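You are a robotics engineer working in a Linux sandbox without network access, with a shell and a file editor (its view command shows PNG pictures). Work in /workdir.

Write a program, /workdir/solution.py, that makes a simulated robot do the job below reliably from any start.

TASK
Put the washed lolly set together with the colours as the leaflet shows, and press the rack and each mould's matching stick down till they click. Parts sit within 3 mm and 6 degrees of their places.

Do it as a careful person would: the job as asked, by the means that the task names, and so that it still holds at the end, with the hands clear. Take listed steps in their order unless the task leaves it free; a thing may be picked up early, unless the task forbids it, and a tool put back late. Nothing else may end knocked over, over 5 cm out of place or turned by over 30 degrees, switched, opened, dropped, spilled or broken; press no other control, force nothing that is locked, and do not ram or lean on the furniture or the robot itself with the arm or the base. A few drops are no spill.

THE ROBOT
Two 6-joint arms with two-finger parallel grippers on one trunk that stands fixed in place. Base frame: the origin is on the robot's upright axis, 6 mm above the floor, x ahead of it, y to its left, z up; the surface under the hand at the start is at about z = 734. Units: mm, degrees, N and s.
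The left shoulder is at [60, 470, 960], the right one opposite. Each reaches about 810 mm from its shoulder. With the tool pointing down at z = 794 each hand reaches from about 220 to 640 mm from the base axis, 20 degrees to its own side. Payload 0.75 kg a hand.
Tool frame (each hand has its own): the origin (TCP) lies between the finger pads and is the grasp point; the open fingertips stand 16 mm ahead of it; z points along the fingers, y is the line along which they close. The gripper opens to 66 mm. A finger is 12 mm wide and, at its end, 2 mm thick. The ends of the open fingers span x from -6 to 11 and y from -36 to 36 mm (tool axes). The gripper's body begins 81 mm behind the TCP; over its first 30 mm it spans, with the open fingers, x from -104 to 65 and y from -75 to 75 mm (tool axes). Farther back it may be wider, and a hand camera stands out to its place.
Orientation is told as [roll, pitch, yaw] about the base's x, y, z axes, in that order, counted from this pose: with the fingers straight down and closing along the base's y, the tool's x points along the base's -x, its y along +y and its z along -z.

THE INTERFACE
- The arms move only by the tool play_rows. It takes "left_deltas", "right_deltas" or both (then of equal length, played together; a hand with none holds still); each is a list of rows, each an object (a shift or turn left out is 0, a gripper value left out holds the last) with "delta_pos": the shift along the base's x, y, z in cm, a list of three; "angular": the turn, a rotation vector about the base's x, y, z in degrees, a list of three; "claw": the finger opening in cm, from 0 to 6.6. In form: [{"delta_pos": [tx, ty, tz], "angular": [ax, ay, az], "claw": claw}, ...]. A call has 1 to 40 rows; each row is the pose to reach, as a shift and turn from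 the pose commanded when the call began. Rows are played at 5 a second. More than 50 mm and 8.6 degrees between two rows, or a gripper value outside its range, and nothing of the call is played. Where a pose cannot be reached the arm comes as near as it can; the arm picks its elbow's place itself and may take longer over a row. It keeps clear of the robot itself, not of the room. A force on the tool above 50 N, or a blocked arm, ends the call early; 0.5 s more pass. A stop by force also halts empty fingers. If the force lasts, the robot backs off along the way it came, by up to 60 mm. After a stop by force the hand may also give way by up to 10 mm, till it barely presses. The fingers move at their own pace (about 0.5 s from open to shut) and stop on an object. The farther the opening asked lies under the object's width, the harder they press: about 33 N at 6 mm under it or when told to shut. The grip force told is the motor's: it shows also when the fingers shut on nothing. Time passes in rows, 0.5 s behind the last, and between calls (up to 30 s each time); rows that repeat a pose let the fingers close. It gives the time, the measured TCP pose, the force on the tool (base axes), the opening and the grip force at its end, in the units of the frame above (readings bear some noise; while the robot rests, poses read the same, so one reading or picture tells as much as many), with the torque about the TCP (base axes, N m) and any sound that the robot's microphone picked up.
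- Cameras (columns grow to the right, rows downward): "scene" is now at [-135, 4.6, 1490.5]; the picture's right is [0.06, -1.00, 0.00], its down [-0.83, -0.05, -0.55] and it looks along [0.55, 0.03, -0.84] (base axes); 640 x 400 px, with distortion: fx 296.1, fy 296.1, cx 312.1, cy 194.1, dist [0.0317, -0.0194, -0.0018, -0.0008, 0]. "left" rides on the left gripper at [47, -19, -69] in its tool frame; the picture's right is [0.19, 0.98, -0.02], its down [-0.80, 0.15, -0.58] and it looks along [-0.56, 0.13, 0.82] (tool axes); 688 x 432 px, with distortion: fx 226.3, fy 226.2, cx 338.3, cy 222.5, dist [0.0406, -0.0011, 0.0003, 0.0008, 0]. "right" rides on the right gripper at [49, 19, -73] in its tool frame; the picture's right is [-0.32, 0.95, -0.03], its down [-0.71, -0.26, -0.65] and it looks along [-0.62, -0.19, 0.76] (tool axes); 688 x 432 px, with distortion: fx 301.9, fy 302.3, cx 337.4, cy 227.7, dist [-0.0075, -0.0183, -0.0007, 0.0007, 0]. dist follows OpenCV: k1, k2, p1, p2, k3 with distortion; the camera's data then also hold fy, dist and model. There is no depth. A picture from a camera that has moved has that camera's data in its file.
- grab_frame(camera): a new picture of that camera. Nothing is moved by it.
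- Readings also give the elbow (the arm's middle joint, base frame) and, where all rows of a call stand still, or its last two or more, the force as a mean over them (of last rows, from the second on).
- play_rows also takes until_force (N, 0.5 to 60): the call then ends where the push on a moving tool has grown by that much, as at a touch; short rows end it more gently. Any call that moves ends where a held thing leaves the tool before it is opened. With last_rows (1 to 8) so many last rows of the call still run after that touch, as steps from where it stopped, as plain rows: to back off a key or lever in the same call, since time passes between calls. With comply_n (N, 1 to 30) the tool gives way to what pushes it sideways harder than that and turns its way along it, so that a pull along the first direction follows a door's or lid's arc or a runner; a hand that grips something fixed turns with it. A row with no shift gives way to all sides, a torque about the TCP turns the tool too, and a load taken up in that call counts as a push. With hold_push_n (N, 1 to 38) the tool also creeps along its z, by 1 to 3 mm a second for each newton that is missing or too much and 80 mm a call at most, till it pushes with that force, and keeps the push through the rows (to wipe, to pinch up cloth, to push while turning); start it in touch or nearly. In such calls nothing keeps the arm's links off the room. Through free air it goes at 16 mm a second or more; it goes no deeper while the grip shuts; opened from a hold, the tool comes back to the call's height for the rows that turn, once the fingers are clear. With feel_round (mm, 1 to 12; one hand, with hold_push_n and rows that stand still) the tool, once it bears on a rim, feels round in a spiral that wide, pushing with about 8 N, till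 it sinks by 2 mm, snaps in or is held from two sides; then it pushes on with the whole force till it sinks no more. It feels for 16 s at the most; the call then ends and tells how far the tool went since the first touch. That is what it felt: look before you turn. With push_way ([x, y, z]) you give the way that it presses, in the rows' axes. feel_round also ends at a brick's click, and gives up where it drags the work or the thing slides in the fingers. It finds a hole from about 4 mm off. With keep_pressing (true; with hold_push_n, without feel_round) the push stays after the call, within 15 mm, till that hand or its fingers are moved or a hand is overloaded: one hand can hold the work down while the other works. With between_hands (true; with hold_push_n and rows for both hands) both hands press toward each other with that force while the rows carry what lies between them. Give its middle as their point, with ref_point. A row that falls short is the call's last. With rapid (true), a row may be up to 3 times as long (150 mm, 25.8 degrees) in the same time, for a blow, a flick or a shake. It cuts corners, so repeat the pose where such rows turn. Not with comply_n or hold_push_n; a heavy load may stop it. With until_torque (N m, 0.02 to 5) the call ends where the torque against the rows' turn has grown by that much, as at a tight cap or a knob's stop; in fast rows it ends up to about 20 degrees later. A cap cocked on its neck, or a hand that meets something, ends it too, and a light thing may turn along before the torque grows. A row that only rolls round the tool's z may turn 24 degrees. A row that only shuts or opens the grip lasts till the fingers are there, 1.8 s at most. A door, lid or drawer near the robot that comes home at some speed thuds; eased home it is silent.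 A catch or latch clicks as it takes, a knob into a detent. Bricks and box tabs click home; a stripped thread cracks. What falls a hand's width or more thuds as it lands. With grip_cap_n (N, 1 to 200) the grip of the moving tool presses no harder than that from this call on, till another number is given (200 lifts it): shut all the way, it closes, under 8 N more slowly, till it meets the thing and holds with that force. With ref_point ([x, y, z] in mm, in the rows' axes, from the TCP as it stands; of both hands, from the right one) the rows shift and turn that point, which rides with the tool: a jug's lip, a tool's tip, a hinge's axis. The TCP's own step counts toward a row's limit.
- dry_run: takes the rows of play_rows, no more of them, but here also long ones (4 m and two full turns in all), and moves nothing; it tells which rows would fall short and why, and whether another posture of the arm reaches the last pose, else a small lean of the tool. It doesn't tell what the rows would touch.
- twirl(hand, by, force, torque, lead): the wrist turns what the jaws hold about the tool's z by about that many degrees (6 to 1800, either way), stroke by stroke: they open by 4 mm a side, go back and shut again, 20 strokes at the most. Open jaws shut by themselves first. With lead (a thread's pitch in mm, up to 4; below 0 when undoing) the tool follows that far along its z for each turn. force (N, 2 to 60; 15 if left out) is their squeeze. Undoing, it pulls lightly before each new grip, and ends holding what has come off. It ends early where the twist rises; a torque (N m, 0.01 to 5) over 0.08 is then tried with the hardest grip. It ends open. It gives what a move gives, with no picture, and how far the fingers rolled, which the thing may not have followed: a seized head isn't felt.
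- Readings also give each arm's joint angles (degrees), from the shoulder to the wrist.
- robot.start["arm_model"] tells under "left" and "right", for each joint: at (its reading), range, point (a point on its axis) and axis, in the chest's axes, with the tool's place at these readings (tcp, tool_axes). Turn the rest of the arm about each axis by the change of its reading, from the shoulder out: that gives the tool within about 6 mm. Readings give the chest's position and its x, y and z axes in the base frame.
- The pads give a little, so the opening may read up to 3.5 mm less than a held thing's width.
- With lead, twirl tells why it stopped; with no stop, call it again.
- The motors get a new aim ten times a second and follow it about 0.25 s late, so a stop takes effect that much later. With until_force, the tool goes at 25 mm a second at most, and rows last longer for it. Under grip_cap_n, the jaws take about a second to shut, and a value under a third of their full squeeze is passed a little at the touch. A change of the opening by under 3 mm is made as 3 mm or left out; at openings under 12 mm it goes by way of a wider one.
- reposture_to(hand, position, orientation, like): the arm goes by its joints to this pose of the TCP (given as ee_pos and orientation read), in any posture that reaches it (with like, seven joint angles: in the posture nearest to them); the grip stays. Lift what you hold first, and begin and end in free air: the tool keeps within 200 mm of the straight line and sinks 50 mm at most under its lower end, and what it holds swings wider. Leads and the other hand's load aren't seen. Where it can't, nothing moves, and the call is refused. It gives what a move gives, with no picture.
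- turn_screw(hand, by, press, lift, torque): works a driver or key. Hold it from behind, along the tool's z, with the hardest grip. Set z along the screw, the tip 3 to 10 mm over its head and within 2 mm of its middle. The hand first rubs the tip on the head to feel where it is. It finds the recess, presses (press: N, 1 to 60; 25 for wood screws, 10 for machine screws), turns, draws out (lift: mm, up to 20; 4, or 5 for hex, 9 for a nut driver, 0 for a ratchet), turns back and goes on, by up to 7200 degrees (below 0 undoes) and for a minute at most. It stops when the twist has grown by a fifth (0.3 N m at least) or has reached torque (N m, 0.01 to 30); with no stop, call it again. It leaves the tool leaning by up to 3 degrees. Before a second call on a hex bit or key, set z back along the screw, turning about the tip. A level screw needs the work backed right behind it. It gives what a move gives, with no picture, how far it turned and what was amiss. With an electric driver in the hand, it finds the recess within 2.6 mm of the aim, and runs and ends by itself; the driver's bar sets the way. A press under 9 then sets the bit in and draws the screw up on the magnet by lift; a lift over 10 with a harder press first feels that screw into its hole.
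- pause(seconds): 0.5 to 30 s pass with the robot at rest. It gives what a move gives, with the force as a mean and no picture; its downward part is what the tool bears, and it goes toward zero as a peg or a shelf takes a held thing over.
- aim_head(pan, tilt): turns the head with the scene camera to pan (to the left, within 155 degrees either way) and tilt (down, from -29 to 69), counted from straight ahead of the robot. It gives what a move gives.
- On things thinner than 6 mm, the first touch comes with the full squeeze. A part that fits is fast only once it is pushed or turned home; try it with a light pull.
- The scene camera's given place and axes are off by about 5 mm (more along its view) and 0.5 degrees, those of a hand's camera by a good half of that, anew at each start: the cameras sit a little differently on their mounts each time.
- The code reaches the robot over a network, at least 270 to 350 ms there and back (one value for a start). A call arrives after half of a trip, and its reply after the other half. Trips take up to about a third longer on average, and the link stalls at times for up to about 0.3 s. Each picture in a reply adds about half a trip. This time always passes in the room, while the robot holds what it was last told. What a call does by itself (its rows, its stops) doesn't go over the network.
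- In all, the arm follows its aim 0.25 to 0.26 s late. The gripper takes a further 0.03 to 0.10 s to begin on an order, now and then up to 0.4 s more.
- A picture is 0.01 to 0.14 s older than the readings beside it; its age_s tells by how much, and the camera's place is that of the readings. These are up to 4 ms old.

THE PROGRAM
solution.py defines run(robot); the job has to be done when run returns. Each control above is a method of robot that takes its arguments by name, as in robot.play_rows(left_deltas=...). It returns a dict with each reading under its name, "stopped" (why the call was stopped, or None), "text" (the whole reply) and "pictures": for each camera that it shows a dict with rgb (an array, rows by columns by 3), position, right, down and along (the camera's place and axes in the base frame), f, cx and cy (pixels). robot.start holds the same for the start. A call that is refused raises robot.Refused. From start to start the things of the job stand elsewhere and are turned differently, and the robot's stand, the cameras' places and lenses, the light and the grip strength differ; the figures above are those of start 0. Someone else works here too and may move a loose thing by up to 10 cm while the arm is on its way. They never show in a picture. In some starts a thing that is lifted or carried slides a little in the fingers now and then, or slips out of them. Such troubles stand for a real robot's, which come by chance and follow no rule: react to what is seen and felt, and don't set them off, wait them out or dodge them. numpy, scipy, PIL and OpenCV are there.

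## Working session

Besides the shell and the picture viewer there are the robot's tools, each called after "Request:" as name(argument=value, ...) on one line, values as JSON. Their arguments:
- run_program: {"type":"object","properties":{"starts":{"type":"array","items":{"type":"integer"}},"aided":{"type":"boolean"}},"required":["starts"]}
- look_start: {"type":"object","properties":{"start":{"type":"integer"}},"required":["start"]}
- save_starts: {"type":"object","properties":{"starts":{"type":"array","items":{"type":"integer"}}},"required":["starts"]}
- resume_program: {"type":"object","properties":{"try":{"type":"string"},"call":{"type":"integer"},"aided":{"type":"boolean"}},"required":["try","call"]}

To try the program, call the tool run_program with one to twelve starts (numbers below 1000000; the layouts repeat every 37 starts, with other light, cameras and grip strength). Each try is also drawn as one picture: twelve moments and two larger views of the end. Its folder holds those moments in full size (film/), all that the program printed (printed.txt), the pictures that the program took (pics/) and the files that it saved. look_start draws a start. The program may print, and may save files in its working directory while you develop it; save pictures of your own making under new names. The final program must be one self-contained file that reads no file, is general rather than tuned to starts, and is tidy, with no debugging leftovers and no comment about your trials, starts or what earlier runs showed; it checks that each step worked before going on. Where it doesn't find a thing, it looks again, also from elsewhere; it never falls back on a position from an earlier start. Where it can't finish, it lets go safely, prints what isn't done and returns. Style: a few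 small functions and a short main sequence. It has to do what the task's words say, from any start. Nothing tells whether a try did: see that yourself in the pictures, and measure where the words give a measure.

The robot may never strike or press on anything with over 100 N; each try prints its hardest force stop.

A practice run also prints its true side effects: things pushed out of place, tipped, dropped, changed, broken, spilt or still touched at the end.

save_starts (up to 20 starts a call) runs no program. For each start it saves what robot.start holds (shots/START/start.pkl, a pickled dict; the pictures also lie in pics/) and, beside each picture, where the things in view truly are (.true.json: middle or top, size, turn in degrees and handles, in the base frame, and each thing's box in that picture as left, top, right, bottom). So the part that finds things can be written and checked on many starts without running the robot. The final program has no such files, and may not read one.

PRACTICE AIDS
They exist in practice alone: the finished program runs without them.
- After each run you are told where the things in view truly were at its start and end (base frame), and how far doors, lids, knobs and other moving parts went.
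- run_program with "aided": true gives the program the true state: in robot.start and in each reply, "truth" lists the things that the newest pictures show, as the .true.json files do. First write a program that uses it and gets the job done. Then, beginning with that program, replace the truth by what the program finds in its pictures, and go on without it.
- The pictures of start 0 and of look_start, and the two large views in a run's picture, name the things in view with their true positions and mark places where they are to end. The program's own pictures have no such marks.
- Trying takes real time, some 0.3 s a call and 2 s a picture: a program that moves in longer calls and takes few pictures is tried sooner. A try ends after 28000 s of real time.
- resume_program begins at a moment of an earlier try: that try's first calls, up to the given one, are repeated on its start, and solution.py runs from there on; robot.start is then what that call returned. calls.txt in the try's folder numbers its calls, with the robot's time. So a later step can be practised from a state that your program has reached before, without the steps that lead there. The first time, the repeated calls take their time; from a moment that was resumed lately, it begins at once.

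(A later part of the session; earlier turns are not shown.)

```bash
cd /workdir && cat src/f_bench.py src/g_find.py
```

```text
class Part:
    """A piece of the set; `colour` is a tuple like those in COLOURS, and `match` tells how surely it was seen."""

    def __init__(self, kind, pose, colour=None, match=1.0):
        self.kind, self.shape, self.name = kind, kind.shape, kind.name
        self.pose, self.colour, self.match = pose, colour, match
        self.base = self.seat = None  # the part that it belongs on, and its pose in that part's frame
        self.placed, self.tried = False, []

    def homes(self):
        return self.base.pose @ self.seat @ turn(Z, [0, 180])

    def points(self):
        return moved(self.pose, self.shape.points)

    def middle(self):
        return moved(self.pose, self.shape.middle)


class Bench:
    """The arms, the parts of the set, the table's height, and points on everything else that stands there."""

    DECK = np.array([200, 900, 833])  # upper front corner of the robot's own body

    def __init__(self, robot):
        self.robot, self.arms = robot, (Arm(robot, "left"), Arm(robot, "right"))
        self.arms[0].other, self.arms[1].other = self.arms[::-1]
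        self.table, self.scale, self.balance, self.parts, self.block = 738, 1.0, 1, [], np.zeros((0, 3))
        unseen = lattice(np.arange(240, 700, 15), np.arange(-700, 700, 15), np.arange(110, 320, 15)).reshape(-1, 3)
        x, y, z = unseen.T  # until it has looked, the robot reckons with low things in front and tall ones behind
        self.clutter = cKDTree(unseen[(z < 120) | (x > 620 - .2 * np.abs(y))] + self.table * Z)

    def overview(self):
        view = View(self.robot.grab_frame(camera="scene")["pictures"]["scene"], self.balance)
        return view.behind(self.arms[0].bodies() + self.arms[1].bodies())

    def points(self, without=()):
        return np.vstack([self.block] + [part.points() for part in self.found(without)])

    def found(self, without=()):
        return [part for part in self.parts if part.pose is not None and part not in without]

    def area(self, places):
        return area_of(self.spread)(places)

    def holder(self, part):
        return next((arm for arm in self.arms if arm.load is part), None)

    def update(self, part, pose):
        """Notes where a part has been seen; what is fixed to the rack goes with it."""
        part.pose, part.match = pose if part.pose is None else nearest_turn(pose, part.pose), 1.0
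        if self.holder(part):
            self.holder(part).hold = inv(self.holder(part).pose) @ part.pose
        if part is self.rack and part.placed:
            self.stand.pose = part.pose @ inv(part.seat)
            for other in self.parts:
                if other.placed and other.base is part:
                    other.pose = other.homes()[0]

    def gaps(self, balls, without=()):
        """For each set of balls: its least gap to the table, the robot's body and the parts, and that to the clutter."""
        centres, radii = balls[..., :3], balls[..., 3]
        known = cKDTree(self.points(without)).query(centres, distance_upper_bound=80)[0]
        known = np.min([known, centres[..., 2] - self.table, norm((centres - self.DECK).clip(0), axis=-1) - 25], 0)
        return (known - radii).min(-1), (self.clutter.query(centres, distance_upper_bound=80)[0] - radii).min(-1)


def route_gaps(bench, arm, route):
    """Least gap of the arm and its load to anything, at each step of a route."""
    balls = arm.balls(route)
    if arm.load:
        core = arm.load.shape.core
        balls = np.concatenate([balls, moved_balls(arm.pose_for(route) @ arm.hold, np.insert(core, 3, 2, 1))], 1)
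    return np.min([*bench.gaps(balls, [arm.load]), gap_between(balls, arm.other.balls()) - 10], 0)


def clear_route(bench, arm, goal):
    """Joint angles on the way to the goal, raised in the middle as far as needed; None if that finds no way."""
    share = np.linspace(0, 1, 31)
    for lift in (0, 5, 10, 18, 28, 40):
        route = arm.joints + np.outer(eased(31), goal - arm.joints)
        route[0] = arm.joints
        route[:, 1] = np.maximum(route[:, 1] - lift * np.sin(np.pi * share), JOINT_LOW[1])
        gaps = route_gaps(bench, arm, route)
        if (gaps > np.min([15 + 0 * share, gaps[0] - 2 + 20 * share, gaps[-1] - 2 + 20 * share[::-1]], 0)).all():
            return route


def travel(bench, arm, pose):
    """Takes the tool through free air to a pose; the other arm makes way if it has to and is empty."""
    route = clear_route(bench, arm, arm.joints_for(pose))
    if route is None or gap_between(arm.balls(route[-1]), arm.other.balls()) < 15:
        way = None if arm.other.load else clear_route(bench, arm.other, arm.other.joints_for(arm.other.rest))
        if way is not None:
            arm.other.swing(way)
            route = clear_route(bench, arm, arm.joints_for(pose))
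    if route is None:
        raise Mishap(f"the {arm.name} arm finds no free way")
    arm.swing(route)


# ---------------------------------------------------------------- looking

SIGHTS = combined(turn(Z, np.arange(0, 360, 30)), turn(Y, [168, 152, 136, 120]), turn(Z, np.arange(0, 360, 30)))


def viewpoints(bench, arm, target, distance, sights=SIGHTS):
    """Joint angles in free air at which the camera sees the target beside its fingers, and the lines of sight."""
    poses = shift(*target) @ sights @ shift(z=-distance) @ inv(arm.sight)
    joints = arm.joints_for(poses)
    good = leeway(joints) > 6
    if good.any():
        balls = arm.balls(joints[good], 66)
        good[good] = (np.minimum(*bench.gaps(balls)) > 22) & (not arm.other.load or gap_between(balls, arm.other.balls()) > 30)
    return joints[good], sights[good, :3, 2]


def look_around(bench, arm, target, distance, count):
    """Views of a place from different sides, as far as the arm finds any."""
    (joints, lines), views = viewpoints(bench, arm, target, distance), []
    arm.claw = 66
    while len(joints) and len(views) < count:
        best = np.argmin(norm(joints - arm.joints, axis=1) + 150 * lines[:, 2])
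        travel(bench, arm, arm.pose_for(joints[best]))
        views.append(arm.look())
        fresh = lines @ lines[best] < np.cos(np.radians(24))
        joints, lines = joints[fresh], lines[fresh]
    return views


def varied_pictures(bench, arm, target, count):
    """Pictures of a place in postures that differ much, taken in the order that turns the wrist least."""
    joints = viewpoints(bench, arm, target, 275)[0]
    joints = joints[(leeway(joints) > 12) & (np.abs(joints[:, 5] - 50) < 110) & (np.abs(joints[:, 3]) < 70)]
    spread, chosen = joints / joints.std(0), [0]
    while len(chosen) <= count:
        chosen.append(cdist(spread, spread[chosen[1:] or chosen]).min(1).argmax())
    for goal in sorted(joints[chosen[1:]], key=lambda angles: angles[5]):
        travel(bench, arm, arm.pose_for(goal))
        yield arm.picture()


def survey_pictures(bench, arm, middle):
    """Pictures from a zigzag path over the table on this arm's side of the middle."""
    steps = np.arange(300, 730, 60)
    for i, x in enumerate([*steps, *steps[::-1]]):
        place = shift(x, middle + arm.side * ((330 if i < len(steps) else 140) + 55 * (-1) ** i), bench.table)
        heading = np.degrees(np.arctan2(*(place[:3, 3] - shoulder(arm.side))[1::-1]))
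        sights = turn(Z, heading) @ turn(Y, np.arange(176, 125, -4)) @ turn(Z, .7 * heading)
        for joints in viewpoints(bench, arm, place[:3, 3], 330, sights)[0][:1]:
            travel(bench, arm, arm.pose_for(joints))
            yield arm.picture()


def rack_sightings(bench, arm, pictures, rack):
    """Joint angles, and the pose before the camera that a rack of the usual size would have, for each picture of it."""
    shape = Shape(RACK, seen_above=4)
    for view in map(arm.aligned, pictures):
        if view.shows(moved(rack, shape.core)).mean() > .7:
            guess, = flat_guesses([view], shape, bench.table, 1)
            pose, match = fit([view], shape, nearest_turn(guess, rack), None, (8, 5, 3, 2, 1.4, 1, 1), 3 * FREE)
            if match > .8 and apart(pose, rack)[0] < 70:
                yield view.joints, inv(view.pose) @ pose


def nearest_turn(pose, other):
    """The pose or its half turn, whichever lies nearer to the other; all parts look the same both ways."""
    return pose if pose[:3, 0] @ other[:3, 0] > 0 else pose @ turn(Z, 180)


def calibrate(bench, sightings, rack):
    """Finds the arms' errors, the set's scale and the rack's pose that make all sightings of the rack agree."""
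    usual = np.tile([1, 1, 1, 3, 2, 3, 2, 2, 4, .2, .2, .2, 2.5, 2.5, .5, .3, .3, .01], 2)

    def misses(values):
        pose, misses = rack @ shift(*values[:3]) @ turn(Z, values[3]), []
        for arm, errors, seen in zip(bench.arms, values[5:].reshape(2, 3, 6), sightings):
            arm.errors, (joints, poses) = errors, map(np.array, zip(*seen))
            poses[:, :3, 3] *= 1 + values[4] / 100
            misses += [untwist(miss) * (5, 5, 5, 20, 20, 20) for miss in inv(pose) @ arm.eye_for(joints) @ poses]
        return np.ravel(misses)

    values = least_squares(lambda values: np.r_[misses(values), values[5:] / usual], np.zeros(41), loss="soft_l1",
                           f_scale=3).x
    print('CAL', [len(s) for s in sightings], misses(values).reshape(-1, 6).std(0), values[:5])  # dev
    if misses(values).std() > 4:
        raise Mishap("the pictures of the rack don't agree")
    bench.scale, bench.table = 1 + values[4] / 100, rack[2, 3] + values[2]
    return rack @ shift(*values[:3]) @ turn(Z, values[3])


def take_bearings(bench):
    """Calibrates both arms on the rack; gives views of the whole table."""
    for arm in bench.arms:
        travel(bench, arm, arm.rest)
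    view = bench.overview()
    rack, match = find_flat([view], Shape(RACK, seen_above=4), bench.table, FLAT + (20, 20, 60, 0, 0, 0))
    if match < .85:
        raise Mishap("the rack is not in sight")
    ray = (rack - view.pose)[:3, 3]
    rack[:3, 3] += ray * (bench.table - rack[2, 3]) / ray[2]
    pictures, sightings = [], []
    bench.middle = rack[1, 3]
    for arm in bench.arms:
        pictures.append([*survey_pictures(bench, arm, bench.middle), *varied_pictures(bench, arm, rack[:3, 3], 8)])
        sightings.append(list(rack_sightings(bench, arm, pictures[-1], rack)))
        travel(bench, arm, arm.rest)
    if min(map(len, sightings)) < 6:
        raise Mishap("the hands' cameras don't make out the rack")
    rack = calibrate(bench, sightings, rack)
    plate = moved(rack, lattice(range(-80, 81, 10), (-54, -6, 6, 54), [5]).reshape(-1, 3) * bench.scale)
    bench.balance = white_balance([view], plate)
    for arm, views in zip(bench.arms, pictures):
        arm.balance = white_balance(map(arm.aligned, views), plate)
    return rack, [arm.aligned(view) for arm, views in zip(bench.arms, pictures) for view in views]


# ---------------------------------------------------------------- finding the parts and reading the leaflet

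WHOLE_TABLE = (190, -620, 700), (810, 620, 870)


def candidates(bench, views, colour, low, high):
    """What may be moulds or sticks of about this colour within a box."""
    sure = set()
    for spot in colour_spots(views, colour, (*low[:2], max(low[2], bench.table)), high, 7):
        near = best_views(views, spot + NEARBY, 6, colour)
        upright = shift(*spot[:2], bench.table) @ turn(Z, [0, 90, 45, 135])
        (pose, match), kind = find_near(near, bench.mould.shape, colour, spot, upright), bench.mould
        if match < .75:
            stick = find_near(near, bench.stick.shape, colour, spot, [])
            if stick[1] > match:
                (pose, match), kind = stick, bench.stick
        if match > .35 and moved(pose, kind.shape.middle)[2] > bench.table - 15:
            hue = hue_at(near, moved(pose, kind.shape.core), colour)
            yield Part(kind, pose, (hue, *colour[1:]), match)
            sure |= {kind} if match > .75 and abs(hue_gap(hue, colour)) < .6 else set()
        if len(sure) == 2:
            return


def find_parts(bench, views):
    """The likeliest mould and stick of each colour, by kind and colour name."""
    seen, parts = [], {}
    found = [part for colour in COLOURS.values() for part in candidates(bench, views, colour, *WHOLE_TABLE)]
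    for part in sorted(found, key=lambda part: -part.match):
        if all(norm(part.middle() - other.middle()) > 20 for other in seen):
            seen.append(part)
    for kind in (bench.mould, bench.stick):
        alike = [part for part in seen if part.kind is kind]
        costs = [[min(hue_gap(part.colour[0], colour) ** 2 / 6 - part.match, 0) for part in alike]
                 for colour in COLOURS.values()]
        chosen = {row: alike[i] for row, i in zip(*linear_sum_assignment(costs)) if costs[row][i] < 0}
        for row, (name, colour) in enumerate(COLOURS.items()):
            parts[kind, name] = chosen.get(row, Part(kind, None, colour, 0))
            parts[kind, name].name = f"{name} {kind.name}"
    print('other', [(p.kind.name, round(p.colour[0]), round(float(p.match), 2)) for p in seen if p not in parts.values()][:3])  # dev
    return parts


def area_of(points):
    """Function that tells how far places lie outside the area that these points span on the table."""
    sides = ConvexHull(points[:, :2]).equations
    return lambda places: (places[:, :2] @ sides[:, :2].T + sides[:, 2]).max(1)


def map_clutter(bench, views):
    """Puts what is seen on the table in the place of what was feared there; behind the parts it stays feared."""
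    points = relief(views, bench.table)
    points = points[(points[:, 2] > bench.table + 8) & (area_of(bench.stand.points())(points) > 0)]
    points = points[cKDTree(bench.points()).query(points)[0] > 11]
    points = points[cKDTree(points).query(points, 10)[0][:, -1] < 10]
    walls = (points - np.arange(0, 250, 6)[:, None, None] * Z).reshape(-1, 3)
    walls = np.unique(walls[walls[:, 2] > bench.table].round(), axis=0)
    feared = bench.clutter.data[bench.clutter.data[:, 2] > bench.table + 115]
    feared = feared[area_of(np.vstack([bench.points(), shoulder(1), shoulder(-1)]))(feared) > 35]
    bench.clutter = cKDTree(np.vstack([walls, feared]))


def colour_blots(view, colour, cells):
    """Middles of the patches of a colour on a plane, counted in its cells."""
    _, _, stats, middles = cv2.connectedComponentsWithStats(np.uint8(view.likeness(colour, view.pixels(cells)) > .15))
    return middles[1:][stats[1:, 4] > 12]


def leaflet_readings(view, cells):
    """Orders in which six patches on a plane, one of each colour, form two even rows of three."""
    blots, grid = [colour_blots(view, colour, cells) for colour in COLOURS.values()], np.multiply(HOLES, (1, -1)) / 60
    for last in blots[-1]:
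        near = [some[np.argsort(norm(some - last, axis=1))[:2]] for some in blots[:-1]]
        for six in map(np.array, itertools.product(*near, [last])):
            rows = np.argsort(six[:, 1]).reshape(2, 3)
            order = np.take_along_axis(rows, np.argsort(six[rows, 0]), 1).ravel()
            places = six[order] - six.mean(0)
            axes = np.linalg.pinv(grid) @ places
            pitch = axes[0, 0]
            if 6 < pitch < 26 and np.abs(axes / pitch - np.eye(2)).max() < .45 and (grid @ axes - places).std() < .05 * pitch:
                yield tuple(list(COLOURS)[i] for i in order)


def read_leaflet(bench, views):
    """The colours of the six holes, back row first and from the left, as the leaflet behind the stand shows them."""
    foot = bench.stand.pose[:3, 3] + 190 * X
    cells = foot + lattice([0], np.arange(350, -350, -1.5), np.arange(180, -40, -1.5))[0].transpose(1, 0, 2)
    votes = Counter()
    for some in itertools.chain([views], (look_around(bench, arm, foot + (0, -80, 50), 330, 3) for arm in bench.arms)):
        votes.update(order for view in some for order in set(leaflet_readings(view, cells)))
        print('leaflet', votes)  # dev
        for order, count in votes.most_common(1):
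            if count >= max(2, .7 * sum(votes.values())):
                return order
    raise Mishap("the leaflet can't be read")


def among_parts(bench, views, part):
    """The views with the sight barred by the other moulds and sticks."""
    bodies = [moved(other.pose, other.shape.core[half]) for other in bench.found([part]) if other.colour
              for half in (other.shape.core[:, 2] < -8, other.shape.core[:, 2] >= -8)]
    return [view.behind(bodies) for view in views]


def confirm(bench, part, views, freedom=FLAT):
    """Corrects the pose of a part that should be about where it is thought to be."""
    shape = part.kind.top if part.placed else part.shape
    pose, match = refit(among_parts(bench, views, part), shape, part.pose, part.colour, freedom)
    print('  see', part.name, len(views), round(match, 2), untwist(inv(part.pose) @ pose), REC.n); dump(f'see{REC.n}{part.kind.name}', views=among_parts(bench, views, part), shape=shape, start=part.pose, pose=pose, colour=part.colour, freedom=freedom)  # dev
    if match < (.38 if np.less(apart(pose, part.pose), (3, 6)).all() else .6):
        part.match = 0
        raise Mishap(f"the {part.name} is not where it was")
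    bench.update(part, pose)


def recognise(bench, part, views, low, high):
    """Pose and match of what looks most like the part within a box."""
    views, best = among_parts(bench, views, part), (part.pose, 0.0)
    if views and not part.colour:
        return best_match(find_flat(views, part.shape, level, FREE) for level in (bench.table, part.pose[2, 3]))
    if part.pose is not None:
        best = refit(views, part.kind.top if part.placed else part.shape, part.pose, part.colour, fine=1)
        if best[1] > .72:
            return best
    for seen in candidates(bench, views, part.colour, low, high) if views else ():
        if seen.kind is part.kind and abs(hue_gap(seen.colour[0], part.colour)) < .9 and seen.match > best[1]:
            best = seen.pose, seen.match
        if best[1] > .72:
            break
    return best


def search(bench, part):
    """Looks for a part where it was, then round there from higher up, then all over the table."""
    enough = .5 if part.colour else .72
    for distance, count, span in ((190, 3, 70), (330, 4, 190)) if part.pose is not None else ():
        place = part.middle() if bench.holder(part) else np.r_[part.middle()[:2], bench.table + 30]
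        place[2] += 60 * (part.placed or bench.rack.placed and area_of(bench.rack.points())(place[None])[0] < 0)
        arm = min((arm for arm in bench.arms if not arm.load), key=lambda arm: norm(shoulder(arm.side) - place))
        if arm.other.load is not part and gap_between(np.array([[*place, 150]]), arm.other.balls()) < 0:
            travel(bench, arm.other, arm.other.rest)
        views = look_around(bench, arm, place, distance + 70 * (not part.colour), count)
        pose, match = recognise(bench, part, views, place - (span, span, 90), place + (span, span, 90))
        print('  search', part.name, len(views), round(match, 2), pose[:3, 3], pose[:3, 2], REC.n); dump(f'see{REC.n}{part.kind.name}', views=among_parts(bench, views, part), shape=part.shape, start=part.pose, pose=pose, colour=part.colour)  # dev
        if match > enough + .08 * (apart(pose, part.pose)[0] > 15):
            return bench.update(part, pose)
    views = [arm.aligned(view) for arm in bench.arms if not arm.load
             for view in survey_pictures(bench, arm, bench.middle)]
    pose, match = recognise(bench, part, views, *WHOLE_TABLE)
    print('  survey', part.name, len(views), round(match, 2), REC.n)  # dev
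    if match < enough:
        raise Mishap(f"the {part.name} can't be found")
    bench.update(part, pose)
    part.match = match
```

```bash
cd /workdir && cat src/h_grasp.py
```

```text
# ---------------------------------------------------------------- grasping and carrying

APPROACH = twist(np.outer([0, -12, -25, -60], np.r_[Z, 0, 0, 0]))  # the hand's way in to a grasp, backwards
SPARE = 13  # by this much the fingers open wider than what they take
HANDING = 12  # cost of handing a part over


def grips(point, rolls, tilts, depth, cost, ideal=0, seats=False, gives=False):
    """Grasps of a point, rolled about the part's axis and tilted from it; with their costs and what they are good for."""
    return [(shift(*point) @ turn(Z, roll) @ turn(Y, 180 + tilt) @ shift(-PAD, 0, depth - FINGERTIP),
             cost + (0 if ideal is None else ((abs(tilt) - ideal) / 20) ** 2), seats and abs(tilt) <= 50, gives)
            for roll in rolls for tilt in tilts]


def span(shape, grasp):
    """Width of what a grasp has between the fingers."""
    x, y, z = moved(inv(grasp), shape.points).T
    return 2 * np.abs(y[(np.abs(x - PAD) < 8 - z / 5) & (np.abs(y) < 33) & (np.abs(z) < FINGERTIP)]).max(initial=0)


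class Kind:
    """A kind of part: its shape, what shows of it when seated, how far over its seat it is free, and its grasps."""

    def __init__(self, name, shape, top=None, rise=0, grasps=(), widest=53, rests=None):
        self.name, self.shape, self.top, self.rise, self.rests = name, shape, top or shape, rise, rests
        table = [row for row in ((*grasp, span(shape, grasp[0])) for grasp in grasps) if row[-1] < widest]
        self.grasps, self.costs, self.seats, self.gives, self.widths = map(np.array, zip(*table)) if table else [None] * 5


def rack_kind(s):
    tabs = [grips((x * s, 0, 16), (90, 270), range(-50, 51, 5), 7, 0, seats=True, gives=True) for x in (-103, 103)]
    return Kind("rack", Shape(RACK, s, 4), None, 30, sum(tabs, []), rests=turn(Z, np.arange(0, 360, 30)))


def mould_kind(s):
    grasps = []
    for roll in range(0, 360, 15):
        skew = 3 * np.sin(np.radians(roll)) ** 2 + 10 * abs(np.sin(np.radians(2 * roll)))
        grasps += grips((0, 0, 64.5 * s), [roll], range(-80, 81, 10), 5.5, skew, seats=True)
        if roll % 90 == 0:
            grasps += grips((0, 0, 33 * s), [roll], range(60, 301, 15), 8, skew + 3, None, gives=True)
    return Kind("mould", Shape(MOULD, s), Shape(MOULD, s, 58), 84 * s, grasps, 58, turn(Z, np.arange(0, 360, 30)))


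def stick_kind(s):
    grasps = []
    for roll in range(0, 360, 20):
        skew = 8 * abs(np.sin(np.radians(roll)))
        grasps += grips((0, 0, 19 * s), [roll], range(-100, 101, 10), 9, skew, seats=roll % 180 == 0)
        grasps += grips((0, 0, 14 * s), [roll], range(-90, 91, 10), 3.5, skew + 4)
        for z, depth, cost in ((-18, 7, .5), (-28, 7, 0), (-40, 7, 2), (-23, 4, 5), (-45, 4, 7)):
            grasps += grips((0, 0, z * s), [roll], range(-165, 166, 15), depth, cost, 100, gives=True)
    rests = combined(turn(Z, np.arange(0, 360, 45)), [turn(X, 112), turn(X, -112), turn(Y, 120), turn(Y, -120),
                                                      turn(Y, 65), turn(Y, -65)])
    return Kind("stick", Shape(STICK, s), Shape(STICK, s, 2), 68 * s, grasps, 26 * s, rests)


def strain(joints):
    """Cost of a posture: it grows near the joints' limits."""
    room = leeway(joints)
    return np.where(room > 0, 40 / (np.abs(room) + 4), np.inf)


def reach_costs(bench, arm, poses, widths, lift, without=()):
    """Cost of coming in to each tool pose with open fingers, and of lifting from there; infinite where it can't."""
    joints = arm.joints_for(np.concatenate([poses @ APPROACH[:, None], [shift(*lift) @ poses]]))
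    costs = strain(joints).max(0)
    good = np.isfinite(costs)
    if good.any():
        known, clutter = (gaps.min(0) for gaps in bench.gaps(arm.balls(joints[:-1, good], widths[good] + SPARE), without))
        costs[good] += np.where(known > -1, 16 / (np.abs(known + 1) + 1), np.inf) + (8 - clutter).clip(0)
    return costs


def lift_of(part):
    """The way out for a part: along its own axis where it stands in something, else straight up."""
    return (part.pose[:3, 2] if part.pose[2, 2] > .8 else Z) * 60


def picking_costs(bench, arm, part):
    """Cost of each grasp of a part as it lies; grasps like those tried in vain cost more."""
    poses = part.pose @ part.kind.grasps
    tried = sum(6 * np.exp(-np.square((poses - pose) * (2, 2, 2, .05)).sum((1, 2))) for pose in part.tried)
    return reach_costs(bench, arm, poses, part.kind.widths, lift_of(part)) + part.kind.costs + tried


def placing_costs(bench, arm, part, goals, grasps, widths):
    """Cost of bringing a part to each of the goals with each of the grasps."""
    costs = reach_costs(bench, arm, combined(goals, grasps), np.tile(widths, len(goals)) - SPARE / 2,
                        part.kind.rise * Z, [part])
    return costs.reshape(len(goals), -1)


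def seating_costs(bench, arm, part):
    """Cost of seating a part with each of its grasps."""
    kind, costs = part.kind, np.full(len(part.kind.grasps), np.inf)
    costs[kind.seats] = placing_costs(bench, arm, part, part.homes(), kind.grasps[kind.seats], kind.widths[kind.seats]).min(0)
    return costs + kind.costs


def onward_costs(bench, arm, part):
    """Cost of getting a part from each grasp to its seat: directly, by the other hand, or by way of it and back."""
    own, other = seating_costs(bench, arm, part), seating_costs(bench, arm.other, part)
    return np.minimum(own, HANDING + np.where(part.kind.gives, other.min(), HANDING + own.min()))


def plan_meeting(bench, giver, part, grasp, width):
    """Cost of handing over a part that is held by this grasp, its pose for that, and the taker's grasp."""
    taker, kind, best = giver.other, part.kind, (np.inf, None, None)
    poses = combined(shift(410, 0, bench.table + 195), ATTITUDES, turn(Z, [0, 180]), shift(*-part.shape.middle))
    giving = giver.joints_for(poses @ grasp @ APPROACH[::3, None])
    onward = onward_costs(bench, taker, part) + kind.costs / 2
    hand = moved_balls(grasp, hand_balls(width + SPARE))
    room = gap_between(moved_balls(kind.grasps @ APPROACH[:, None], hand_balls(kind.widths + SPARE)), hand).min(0)
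    onward += np.where(room > 5, 30 / np.maximum(room, 5), np.inf)
    for index in np.argsort(onward)[:min(4, np.isfinite(onward).sum())]:
        taking = taker.joints_for(poses @ kind.grasps[index] @ APPROACH[::3, None])
        costs = onward[index] + sum(strain(joints).max(0) + norm(np.nan_to_num(joints[0] - arm.joints), axis=1) / 100
                                    for arm, joints in ((giver, giving), (taker, taking)))
        for i in np.argsort(costs)[:40]:
            if costs[i] >= best[0]:
                break
            balls = np.concatenate([giver.balls(giving[:, i], 66), taker.balls(taking[:, i], 66)])
            if np.min(bench.gaps(balls, [part])) > 20:
                best = costs[i], poses[i], index
    return best


def cheapest(bench, costs):
    """The least of the costs that this function gives for each arm, with that arm and its index."""
    table = np.array([costs(arm) for arm in bench.arms])
    return table.min(), bench.arms[table.min(1).argmin()], table.min(0).argmin()


def take(bench, arm, part, index):
    """Closes the fingers on a part, and checks on the way in that it is still there."""
    grasp, width, giver = part.kind.grasps[index], part.kind.widths[index], bench.holder(part)
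    arm.claw, views = width + SPARE, [giver.look()] if giver else []
    part.tried.append(part.pose @ grasp)
    travel(bench, arm, part.pose @ grasp @ APPROACH[-1])
    for stage in (APPROACH[-2], APPROACH[0]):
        views.append(arm.look())
        confirm(bench, part, *((views, FREE) if giver else (views[-1:], FLAT)))
        arm.slide(part.pose @ grasp @ stage, 9)
    arm.settle(part.pose @ grasp, (1.3, 1.3, 1.3, 2, 2, 2))
    arm.grip(0)
    slip, rolls = untwist(inv(arm.pose) @ part.pose @ grasp), np.arange(-45, 46, 5) * bool(part.colour)
    widths = np.array([span(part.shape, rolled) for rolled in turn(Z, rolls) @ grasp])
    best = np.argmin((np.abs(widths - arm.width - 2) - 2).clip(0) + np.abs(rolls) / 20)  # the pads may have turned it
    print('  shut', arm.name, part.name, arm.width, round(width, 1), rolls[best], slip, REC.n, REC.t)  # dev
    if not max(widths[best] - 7, 3) < arm.width < min(widths[best] + 3, width + 6):
        part.match = 0
        raise Mishap(f"the fingers have missed the {part.name}")
    arm.load, arm.grasp = part, index
    arm.hold = twist(slip * (1, 0, 1, 0, 1, 0)) @ inv(turn(Z, rolls[best]) @ grasp)


def let_go(arm):
    arm.load = None
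    arm.grip(arm.width + .8 * SPARE)
    back_off(arm)


def back_off(arm):
    """Draws an empty hand back along its fingers, and a loaded one up, as far as the arm can."""
    goal = shift(*lift_of(arm.load)) @ arm.pose if arm.load else arm.pose @ APPROACH[-1]
    poses = between(arm.pose, goal, np.linspace(0, 1, 7))
    for pose in poses[np.cumprod(leeway(arm.joints_for(poses)) > -2, dtype=bool)][-1:]:
        arm.slide(pose)


def hand_over(bench, giver, part):
    cost, pose, index = plan_meeting(bench, giver, part, inv(giver.hold), giver.width)
    if cost == np.inf:
        raise Mishap(f"the {part.name} can't be handed over")
    print(' meet', round(cost, 1), index, pose[:3, 2])  # dev
    travel(bench, giver, pose @ inv(giver.hold))
    take(bench, giver.other, part, index)
    let_go(giver)


def resting_places(bench, part):
    """Poses in which a part can be put down on free spots of the table, out of the stand's way."""
    spots = lattice(range(330, 600, 20), range(-400, 401, 20), [bench.table + 15]).reshape(-1, 3)
    way = np.vstack([bench.stand.points(), bench.rack.points(), moved(WORKPLACE, bench.stand.shape.points)])
    room = np.min([cKDTree(bench.points([part])).query(spots)[0], bench.clutter.query(spots)[0], area_of(way)(spots)], 0)
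    worth = room.clip(0, 65) - (bench.area(spots) + 20).clip(0) / 3 - norm(spots - part.middle(), axis=1) / 30
    rests = part.kind.rests @ shift(*-part.shape.middle)
    rests[:, 2, 3] -= moved(rests, part.shape.points)[..., 2].min(1) + 14
    return combined([shift(*spot) for spot in spots[np.argsort(-worth)[:5]]], rests)


def shifting_costs(bench, arm, part, goals):
    """Cost of bringing a part to the easiest of these goals, for the few grasps that pick it up best."""
    few, costs = np.argsort(picking_costs(bench, arm, part))[:12], np.full(len(part.kind.grasps), np.inf)
    costs[few] = placing_costs(bench, arm, part, goals, part.kind.grasps[few], part.kind.widths[few]).min(0)
    return costs


def set_aside(bench, part):
    """Puts a part, from the table or from the hand, down on a free spot."""
    if part.match < .7:
        search(bench, part)
    goals, kind = resting_places(bench, part), part.kind
    if not bench.holder(part):
        pick_up(bench, part, lambda arm: shifting_costs(bench, arm, part, goals))
    arm = bench.holder(part)
    goal = easiest(bench, arm, goals)
    travel(bench, arm, shift(z=kind.rise) @ goal @ inv(arm.hold))
    arm.slide(shift(z=10) @ goal @ inv(arm.hold))
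    arm.slide(goal @ inv(arm.hold), 4, touching=True)
    let_go(arm)
    part.match, part.tried = 0, []


def pick_up(bench, part, onward):
    """Lifts a part with the hand and the grasp that cost least, counting what is to follow."""
    cost, arm, index = cheapest(bench, lambda arm: picking_costs(bench, arm, part) + onward(arm))
    print(' pick', part.name, arm.name, round(cost, 1), index, (part.pose @ part.kind.grasps[index])[:3, 2:].T.ravel())  # dev
    if cost == np.inf:
        part.match = 0
        raise Mishap(f"the {part.name} is out of the hands' reach")
    take(bench, arm, part, index)
    back_off(arm)


def easiest(bench, arm, goals):
    """The goal to which the arm can best bring its load as it holds it."""
    costs = placing_costs(bench, arm, arm.load, goals, inv(arm.hold), [arm.width])
    if costs.min() == np.inf:
        arm.grasp = None
        raise Mishap(f"the {arm.load.name} can't be put down as it is held")
    return goals[costs.argmin()]
```

```bash
cd /workdir && cat src/i_build.py src/z_main.py dev.py; cat off.py lg.py ed.py
```

```text
# ---------------------------------------------------------------- putting the set together

WORKPLACE = shift(370, 0) @ turn(Z, -90)  # where both arms reach all six holes, with the back row away from the robot
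PRESSES = range(4, 41, 4)


def watch(bench, arm, target, avoid):
    """Takes the free hand to where it sees a place from the side, clear of these balls."""
    joints, lines = viewpoints(bench, arm, target, 250)
    costs = norm(lines - unit(np.array([.4, -arm.side, -.7])), axis=1) * 200 + norm(joints - arm.joints, axis=1)
    if not len(costs):
        raise Mishap(f"the {arm.name} hand finds no place to watch from")
    arm.claw = 66
    costs += 30 * (35 - gap_between(arm.balls(joints), avoid)).clip(0)
    travel(bench, arm, arm.pose_for(joints[costs.argmin()]))


def line_up(bench, arm, height, within):
    """Measures the load and what it goes on with both cameras, and brings it to this height over its seat."""
    part, views = arm.load, [arm.look(), arm.other.look()]
    confirm(bench, part.base, [view.behind([part.points()]) for view in views])
    confirm(bench, part, views, FREE)
    goal = shift(z=height) @ nearest_turn(part.homes()[0], part.pose)
    arm.slide(goal @ inv(arm.hold), 6)
    arm.settle(goal, within, arm.hold)
    return shift(z=-height) @ goal


def bring_over_seat(bench, part):
    """Fetches a part, hands it over if need be, and holds it over its seat while the other hand watches."""
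    for known in (part.base, part):
        if known.match < .7:
            search(bench, known)
    if not bench.holder(part):
        pick_up(bench, part, lambda arm: onward_costs(bench, arm, part))
    for _ in range(4):
        arm = bench.holder(part)
        if arm.grasp is not None and (seating_costs(bench, arm, part) <= onward_costs(bench, arm, part) + 3)[arm.grasp]:
            break
        hand_over(bench, arm, part)
    else:
        raise Mishap(f"neither hand can seat the {part.name}")
    poses = twist(np.outer((0, part.kind.rise), np.r_[Z, 0, 0, 0])) @ easiest(bench, arm, part.homes()) @ inv(arm.hold)
    travel(bench, arm, poses[1])
    watch(bench, arm.other, part.homes()[0, :3, 3] * (1, 1, 0) + (bench.table + 70 + 40 * bool(part.colour)) * Z,
          np.concatenate(arm.balls(arm.joints_for(poses))))
    return arm


def seat_rack(bench, rack):
    arm = bring_over_seat(bench, rack)
    line_up(bench, arm, 17, (1, 1, 2, 1, 1, .5))
    seat = line_up(bench, arm, 14, (.5, .5, 1.5, .7, .7, .25))
    for dx, dy in ((0, 0), *CORNERS):
        arm.slide(shift(2 * dx, 2 * dy, -2) @ seat @ inv(arm.hold), 3, touching=True)
        confirm(bench, rack, [arm.look(), arm.other.look()], FREE)
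        print('  rack', untwist(inv(seat) @ rack.pose), arm.force)  # dev
        if norm(rack.points() - moved(seat, rack.shape.points), axis=1).max() < 6:
            let_go(arm)
            rack.placed, rack.pose = True, nearest_turn(seat, WORKPLACE)
            return confirm(bench, rack, [arm.look(), arm.other.look()], FREE)
    raise Mishap("the rack doesn't go onto the pegs")


def press_rack(bench, rack):
    """Presses the rack's middle with shut fingers until it has clicked."""
    if rack.match < .7:
        search(bench, rack)
    if sum(arm.clicks for arm in bench.arms):
        return
    poses = combined(shift(z=5 * bench.scale), SIGHTS, shift(-PAD, 0, -FINGERTIP - 1))
    cost, arm, index = cheapest(bench, lambda arm: 20 * poses[:, 2, 2] + reach_costs(
        bench, arm, rack.pose @ poses, np.full(len(poses), -SPARE), 0 * Z))
    if cost == np.inf:
        raise Mishap("the rack's middle is out of reach")
    touch = poses[index]
    travel(bench, arm, rack.pose @ touch @ APPROACH[-1])
    confirm(bench, rack, [arm.look()])
    arm.claw = 0
    arm.slide(shift(z=8) @ rack.pose @ touch)
    arm.slide(rack.pose @ touch, 4, touching=True)
    clicked = arm.clicks or arm.press(PRESSES)
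    back_off(arm)
    if not clicked:
        rack.match = 0
        raise Mishap("the rack hasn't clicked")


def seat_mould(bench, mould):
    arm = bring_over_seat(bench, mould)
    seat = line_up(bench, arm, 66 * bench.scale, (1.5, 1.5, 3, 2, 2, 2))
    arm.slide(shift(z=18) @ seat @ inv(arm.hold), 8)
    arm.settle(shift(z=18) @ seat, (1.5, 1.5, 3, 2, 2, 2), arm.hold)
    arm.slide(shift(z=-3) @ seat @ inv(arm.hold), 5, touching=True)
    print('  down', untwist(inv(seat) @ mould.pose), arm.force)  # dev
    if apart(mould.pose, seat)[0] > 8:
        raise Mishap(f"the {mould.name} doesn't go into its hole")
    let_go(arm)
    check_seated(bench, mould, [arm.look(), arm.other.look()])


def seat_stick(bench, stick):
    arm = bring_over_seat(bench, stick)
    seat, clicks = line_up(bench, arm, 62 * bench.scale, (2, 2, 3, 1.5, 1.5, 2)), arm.clicks
    arm.slide(shift(z=12) @ seat @ inv(arm.hold), 8)
    arm.settle(shift(z=11) @ seat, (.8, .8, 2, 1.5, 1.5, 1.5), arm.hold)
    arm.slide(shift(z=1) @ seat @ inv(arm.hold), 3, touching=True)
    print('  down', untwist(inv(seat) @ stick.pose), arm.force)  # dev
    clicked = arm.clicks > clicks or arm.press(PRESSES)
    print('  pressed', clicked, untwist(inv(seat) @ stick.pose), arm.force)  # dev
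    let_go(arm)
    check_seated(bench, stick, [arm.look(), arm.other.look()], 3 if clicked else 1.2)


def check_seated(bench, part, views, tolerance=3):
    """Measures that a mould or stick sits in its place."""
    part.placed = True
    confirm(bench, bench.rack, views)
    confirm(bench, part, views, FREE / (1, 1, 1, 12, 12, 4))
    top = shift(z=part.shape.points[part.kind.top.wanted, 2].min())
    miss = untwist(inv(nearest_turn(part.homes()[0], part.pose) @ top) @ part.pose @ top)
    print('SEATED', part.name, miss, REC.n, REC.t)  # dev
    if miss[2] > tolerance or norm(miss[:2]) > 3 or norm(miss[3:]) > 6:
        part.placed, part.match = False, 0
        raise Mishap(f"the {part.name} doesn't sit right")


def drag_paths(bench):
    """Ways over the table, as poses of the stand, to places nearer the workplace."""
    start, share = bench.stand.pose, np.linspace(0, 1, 12)
    swivel = untwist(inv(start) @ nearest_turn(WORKPLACE, start))[5].clip(-25, 25)
    places = lattice(range(350, 500, 20), range(-160, 161, 20), [start[2, 3]]).reshape(-1, 3)
    for place, angle, bend in itertools.product(places[bench.area(places) < -45], (0, swivel), (1, 3)):
        path = start @ turn(Z, angle * share)
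        path[:, :2, 3] += np.c_[share, share ** bend] * (place - start[:3, 3])[:2]
        yield path


def plan_drag(bench):
    """The best way to bring the holes within both arms' reach, and the parts in that way; None if it isn't worth it."""
    def room(poses, points):
        return (np.abs(moved(inv(poses), points)[..., :2]) - bench.stand.shape.points.max(0)[:2]).max(-1)

    def stretch(pose):
        holes = moved(pose, np.insert(HOLES, 2, 0, 1) * bench.scale)
        return np.mean([(norm((holes - shoulder(side))[:, :2], axis=1).max() - 590).clip(0) ** 2 / 900 for side in (1, -1)])

    def crowding(pose, points):
        return np.clip((40 - room(pose, points).min()) / 6, 0, 6)

    def swept(path, points):
        gaps = room(path, points)
        return np.sum(gaps.min(0) < np.minimum(gaps[0] - 2, 8))

    loose = [(part, moved(part.pose, part.shape.core)) for part in bench.found([bench.stand]) if not part.placed]
    fixed = np.vstack([bench.clutter.data, bench.block])
    fixed, start = fixed[fixed[:, 2] <= bench.table + 6], bench.stand.pose
    best = stretch(start) + sum(crowding(start, points) for _, points in loose) - 2.5, None
    for path in sorted(drag_paths(bench), key=lambda path: stretch(path[-1])):
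        if stretch(path[-1]) < best[0]:
            costs = {part: 7 if swept(path, points) else crowding(path[-1], points) for part, points in loose}
            cost = stretch(path[-1]) + sum(costs.values()) + swept(path, fixed) / 2
            best = min(best, (cost, (path, [part for part in costs if costs[part] > 4])), key=lambda plan: plan[0])
    return best[1]


def draw_near(bench, rack):
    """Slides the stand by a tab of the rack to where both arms reach it."""
    if rack.match < .7:
        search(bench, rack)
    path, in_the_way = plan_drag(bench) or (None, [])
    if path is None:
        return
    print(' drag', path[0, :2, 3], path[-1, :2, 3], [part.name for part in in_the_way])  # dev
    for part in in_the_way:
        attempt(bench, set_aside, part, 3)
    path, kind, fixed = path @ rack.seat, rack.kind, [part for part in bench.parts if part.placed] + [bench.stand]
    cost, arm, index = cheapest(bench, lambda arm: picking_costs(bench, arm, rack) + reach_costs(
        bench, arm, combined(path, kind.grasps), np.tile(kind.widths, len(path)), 0 * Z, fixed).reshape(len(path), -1).max(0))
    if cost == np.inf:
        raise Mishap("the rack's tabs are out of reach")
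    take(bench, arm, rack, index)
    try:
        arm.swing(arm.joints_for(shift(z=-1) @ path @ inv(arm.hold)), .4, touching=True)
    finally:
        let_go(arm)
        bench.update(rack, rack.pose)
    rack.tried = []
    search(bench, rack)


def recover(bench):
    """After a mishap: notes what has slipped out, and brings the hands clear."""
    for arm in bench.arms:
        part, arm.load = arm.load, None
        arm.grip(0 if part else max(arm.claw, arm.width + SPARE * (arm.claw == 0)))
        if part and arm.width > 2.5:
            arm.load = part
        elif part:
            part.match = 0
    for arm in sorted(bench.arms, key=lambda arm: bool(arm.load)):
        if route_gaps(bench, arm, arm.joints[None])[0] < 15:
            back_off(arm)


def attempt(bench, step, part, tries=5):
    """Tries a step until it works; if it doesn't, leaves the hands empty. Tells whether it worked."""
    print('STEP', step.__name__, part.name, REC.n, REC.t); dump(f'at{REC.n}', bench=bench)  # dev
    for count in range(tries + 3):
        try:
            if count:
                recover(bench)
            if count < tries:
                if not (part.placed and step in (seat_rack, seat_mould, seat_stick)):
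                    step(bench, part)
                return True
            if bench.holder(part):
                set_aside(bench, part)
            return False
        except Mishap as mishap:
            print(mishap)
            print('  ^MISHAP', REC.n, REC.t); dump(f'mis{REC.n}', bench=bench)  # dev
    raise Mishap(f"the {part.name} can't be put down")


# ---------------------------------------------------------------- the job


def look_at_everything(bench):
    """Finds the parts and what else stands there, and gives each part its seat as the leaflet shows."""
    rack, views = take_bearings(bench)
    dump('look', bench=bench, views=views, scene=bench.overview(), rack=rack)  # dev
    understand(bench, rack, views)


def understand(bench, rack, views):
    scale, stand = bench.scale, Kind("stand", Shape(STAND, bench.scale, 4))
    pose, match = find_flat(views, stand.shape, bench.table)
    bench.stand, bench.rack = Part(stand, pose, None, match), Part(rack_kind(scale), rack)
    bench.rack.base, bench.rack.seat = bench.stand, shift(z=59.8 * scale)
    bench.mould, bench.stick = mould_kind(scale), stick_kind(scale)
    parts = find_parts(bench, views)
    bench.parts = [bench.stand, bench.rack, *parts.values()]
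    print([(p.name, round(float(p.match), 2)) for p in bench.parts])  # dev
    block = Shape(BLOCK, scale, 0)
    pose, match = find_flat([view.behind([bench.stand.points(), bench.rack.points()]) for view in views], block,
                            bench.table + 25 * scale)
    print('block', pose[:3, 3], match)  # dev
    if match > .65:
        bench.block = moved(pose, block.points)
    bench.spread = bench.points()
    map_clutter(bench, views)
    order = read_leaflet(bench, views)
    bench.moulds, bench.sticks = ([parts[kind, name] for name in order] for kind in (bench.mould, bench.stick))
    for hole, mould, stick in zip(np.multiply(HOLES, scale), bench.moulds, bench.sticks):
        mould.base, mould.seat = bench.rack, shift(*hole, -51.7 * scale)
        stick.base, stick.seat = bench.rack, shift(*hole, 18 * scale)


def mount_rack(bench):
    rack = bench.rack
    for part in bench.found([bench.stand, rack]):
        if min(area_of(base.points())(part.points()).min() for base in (bench.stand, rack)) < -2:
            attempt(bench, set_aside, part, 3)
    if not attempt(bench, seat_rack, rack, 8):
        raise Mishap("the rack is not on the stand")
    attempt(bench, draw_near, rack, 3)
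    if not attempt(bench, press_rack, rack, 3):
        raise Mishap("the rack is not clicked home")
    search(bench, rack)


def fill(bench, step, parts):
    """Seats the parts row by row, the handiest first; those that fail get another turn when the rest are in."""
    for row in (parts[:3], parts[3:], parts, parts):
        waiting = [part for part in row if not part.placed]
        if waiting:
            attempt(bench, draw_near, bench.rack, 2)
        while waiting:
            waiting.sort(key=lambda part: np.inf if part.pose is None else
                         min(picking_costs(bench, arm, part).min() for arm in bench.arms))
            attempt(bench, step, waiting.pop(0), 4)


def run(robot):
    bench = Bench(robot)
    try:
        look_at_everything(bench)
        mount_rack(bench)
        fill(bench, seat_mould, bench.moulds)
        fill(bench, seat_stick, [stick for stick, mould in zip(bench.sticks, bench.moulds) if mould.placed])
    except Mishap as mishap:
        print("Stopped:", mishap)
    recover(bench)
    for arm in bench.arms:
        travel(bench, arm, arm.rest)
    missing = [part.name for part in bench.parts[1:] if not part.placed]
    print("Not in place: " + ", ".join(missing) if missing else "The lolly set is put together.")

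# ---- development harness
import pickle as _pk, sys as _sys, time as _time, traceback as _tb, zlib as _zl
class Recorder:
    def __init__(s,robot):
        s._r=robot; s.start=robot.start; s.Refused=robot.Refused; s.f=open('rec.pkl','wb'); s.n=0; s.t=0; s.k=0; s.truth={}; s._put('start',{},robot.start)
    def _put(s,name,kw,r):
        if isinstance(r,dict):
            s.t=r.get('t',s.t)
            for t in r.get('truth',[]): s.truth[t['name']]=t
            r=dict(r); r['pictures']={c:{k:v for k,v in p.items() if k!='rgb'} for c,p in r['pictures'].items()}
        _pk.dump((name,kw,r,s.n),s.f); s.f.flush()
    def __getattr__(s,name):
        def call(**kw):
            s.n+=1; s.k+=name=='grab_frame'
            if s.t>MAXT: raise SystemError('too long')
            try: r=getattr(s._r,name)(**kw)
            except s.Refused as e:
                s._put(name,kw,str(e)); print('REFUSED',name,e); raise
            s._put(name,kw,r)
            if name not in('grab_frame','dry_run'):
                extra=[l for l in r['text'].split('\n') if not l.startswith(('left_','right_','chest','head','t:','stops so')) and 'joints allow' not in l]
                if extra or r['stopped']: print(f'   [{s.n} t{s.t}]',r['stopped'],extra)
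            return r
        return call
MAXT=2600
_vinit=View.__init__
def _vi(s,picture,balance=1):
    _vinit(s,picture,balance); s.k=REC.k; s.n=REC.n; s.meta={k:v for k,v in picture.items() if k!='rgb'}
View.__init__=_vi
View.__getstate__=lambda s:{**s.__dict__,'image':None,'tints':{},'free':cv2.imencode('.png',s.free)[1].tobytes()}
def _vc(s):
    v=View.__new__(View); v.__dict__.update(s.__dict__); return v
View.__copy__=_vc
Shape.__getstate__=lambda s:s.args
_sinit=Shape.__init__
def _si(s,lofts,scale=1.0,seen_above=-np.inf):
    _sinit(s,lofts,scale,seen_above); s.args=([n for n in('RACK','STAND','MOULD','STICK','BLOCK') if globals()[n] is lofts][0],scale,seen_above)
Shape.__init__=_si
class _P(_pk.Pickler):
    def persistent_id(s,o):
        if isinstance(o,Recorder): return ('robot',)
        if isinstance(o,type) and o.__name__ in ('View','Arm','Bench','Part','Shape','Loft','Kind'): return ('class',o.__name__)
        if isinstance(o,cKDTree): return ('tree',_zl.compress(np.int16(o.data.round()).tobytes()))
def dump(name,**kw):
    with open(name+'.pkl','wb') as f: _P(f).dump(kw)
_run=run
def run(robot):
    global REC
    np.set_printoptions(precision=1,suppress=True,linewidth=200)
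    out=_sys.stdout; _sys.stdout=open('log.txt','w',buffering=1); t=_time.time(); c=_time.process_time()
    REC=Recorder(robot)
    try: _run(REC)
    except Exception: _tb.print_exc(file=_sys.stdout); print('CRASH',_tb.format_exc()[-100:],file=out)
    finally: _sys.stdout.close(); _sys.stdout=out
    L=open('log.txt').read()
    print('real %.0f cpu %.0f mishaps %d'%(_time.time()-t,_time.process_time()-c,L.count('^MISHAP')), L[-150:].split('\n')[-2])
import pickle,sys,glob,os,time
from tools import *
for f in sorted(glob.glob('/workdir/src/*.py')): exec(compile(open(f).read(),f,'exec'))
np.set_printoptions(precision=2,suppress=True,linewidth=220)
def rgb(v): return np.uint8(v.image.clip(0,255))
def draw(v,sh,P,size=300,pad=16):
    pts,_,_,out=sh.outline(moved(inv(P),v.pose[:3,3])); u=v.pixels(moved(P,pts)); ok=(u>0).all(1)&(u<v.free.shape[::-1]).all(1)
    if ok.sum()<2: return np.zeros((size,size,3),'u1')
    c=(u[ok].max(0)+u[ok].min(0))/2; k=size/(np.ptp(u[ok],axis=0).max()+pad)
    A=np.array([[k,0,size/2-k*c[0]],[0,k,size/2-k*c[1]]]); im=cv2.warpAffine(rgb(v),A,(size,size),flags=cv2.INTER_CUBIC)
    for p,o,b in zip(u*k+A[:,2],out,v.shows(moved(P,pts))): cv2.circle(im,tuple(np.round(p*8).clip(-1e5,1e5).astype(int)),6,(128,128,128) if not b else (0,255,255) if o else (255,0,255),-1,cv2.LINE_AA,3)
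    return im
def label(im,t): cv2.putText(im,t,(2,14),0,.45,(255,255,255),1,cv2.LINE_AA); return im
def _vs(s,d):
    f=PICS[d['k']-1]; View.__init__(s,{**d['meta'],'rgb':cv2.imread(f)[...,::-1].copy()}); im=s.image
    s.__dict__.update(d); s.image=im; s.file=f; s.free=cv2.imdecode(np.frombuffer(d['free'],'u1'),-1)
def _vc(s):
    v=View.__new__(View); v.__dict__.update(s.__dict__); return v
View.__setstate__=_vs; View.__copy__=_vc
_SH={}
def _ss(s,a):
    if a not in _SH: _SH[a]=Shape(globals()[a[0]],*a[1:])
    s.__dict__.update(_SH[a].__dict__); s.args=a
Shape.__setstate__=_ss
import zlib
class _U(pickle.Unpickler):
    def persistent_load(s,p):
        if p[0]=='robot': return None
        if p[0]=='class': return globals()[p[1]]
        return cKDTree(np.frombuffer(zlib.decompress(p[1]),'i2').reshape(-1,3))
def rundir(run): return glob.glob('/workdir/runs/'+run.replace('_start','_').replace('_','_start'))[0]
def load(run,name):
    global PICS
    d=rundir(run); PICS=sorted(glob.glob(d+'/pics/*.png'),key=lambda f:int(os.path.basename(f).split('_')[0]))[3:]
    return _U(open(f'{d}/{name}.pkl','rb')).load()
def recs(run):
    f=open(rundir(run)+'/rec.pkl','rb')
    while 1:
        try: yield pickle.load(f)
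        except EOFError: break
# python lg.py run [pattern] : prints steps with mishaps (or matching the pattern)
import sys,glob,re
for d in sorted(glob.glob('runs/'+sys.argv[1].replace('_','_start')),key=lambda d:int(d.split('start')[1])):
    L=open(d+'/log.txt').read(); S=L.split('STEP '); print('==',d[5:])
    for s in S:
        if (re.search(sys.argv[2],s.split('\n')[0]) if len(sys.argv)>2 else ('MISHAP' in s or 'Traceback' in s)):
            for l in s.strip().split('\n'):
                if 'MISHAP' in l or "['stops so" in l: continue
                l=re.sub(r'-0\.(?=[ \]])','0',l); l=re.sub(r'(\d)\.(?=[ \]])',r'\1',l); l=re.sub(r' +',' ',l).replace('[ ','[').replace(' ]',']')
                if 'stopped in row' in l and l.startswith(' ['): continue
                print(l[:130])
def rep(f,a,b,n=1):
    p='/workdir/src/'+f+'.py' if '.' not in f else f; s=open(p).read(); assert s.count(a)>=1,(f,a); assert n==0 or s.count(a)==n,(f,a,s.count(a)); open(p,'w').write(s.replace(a,b))
def cut(f,a,b,new):
    p='/workdir/src/'+f+'.py' if '.' not in f else f; s=open(p).read(); i=s.index(a); j=s.index(b,i+1) if b else len(s); open(p,'w').write(s[:i]+new+s[j:])
```

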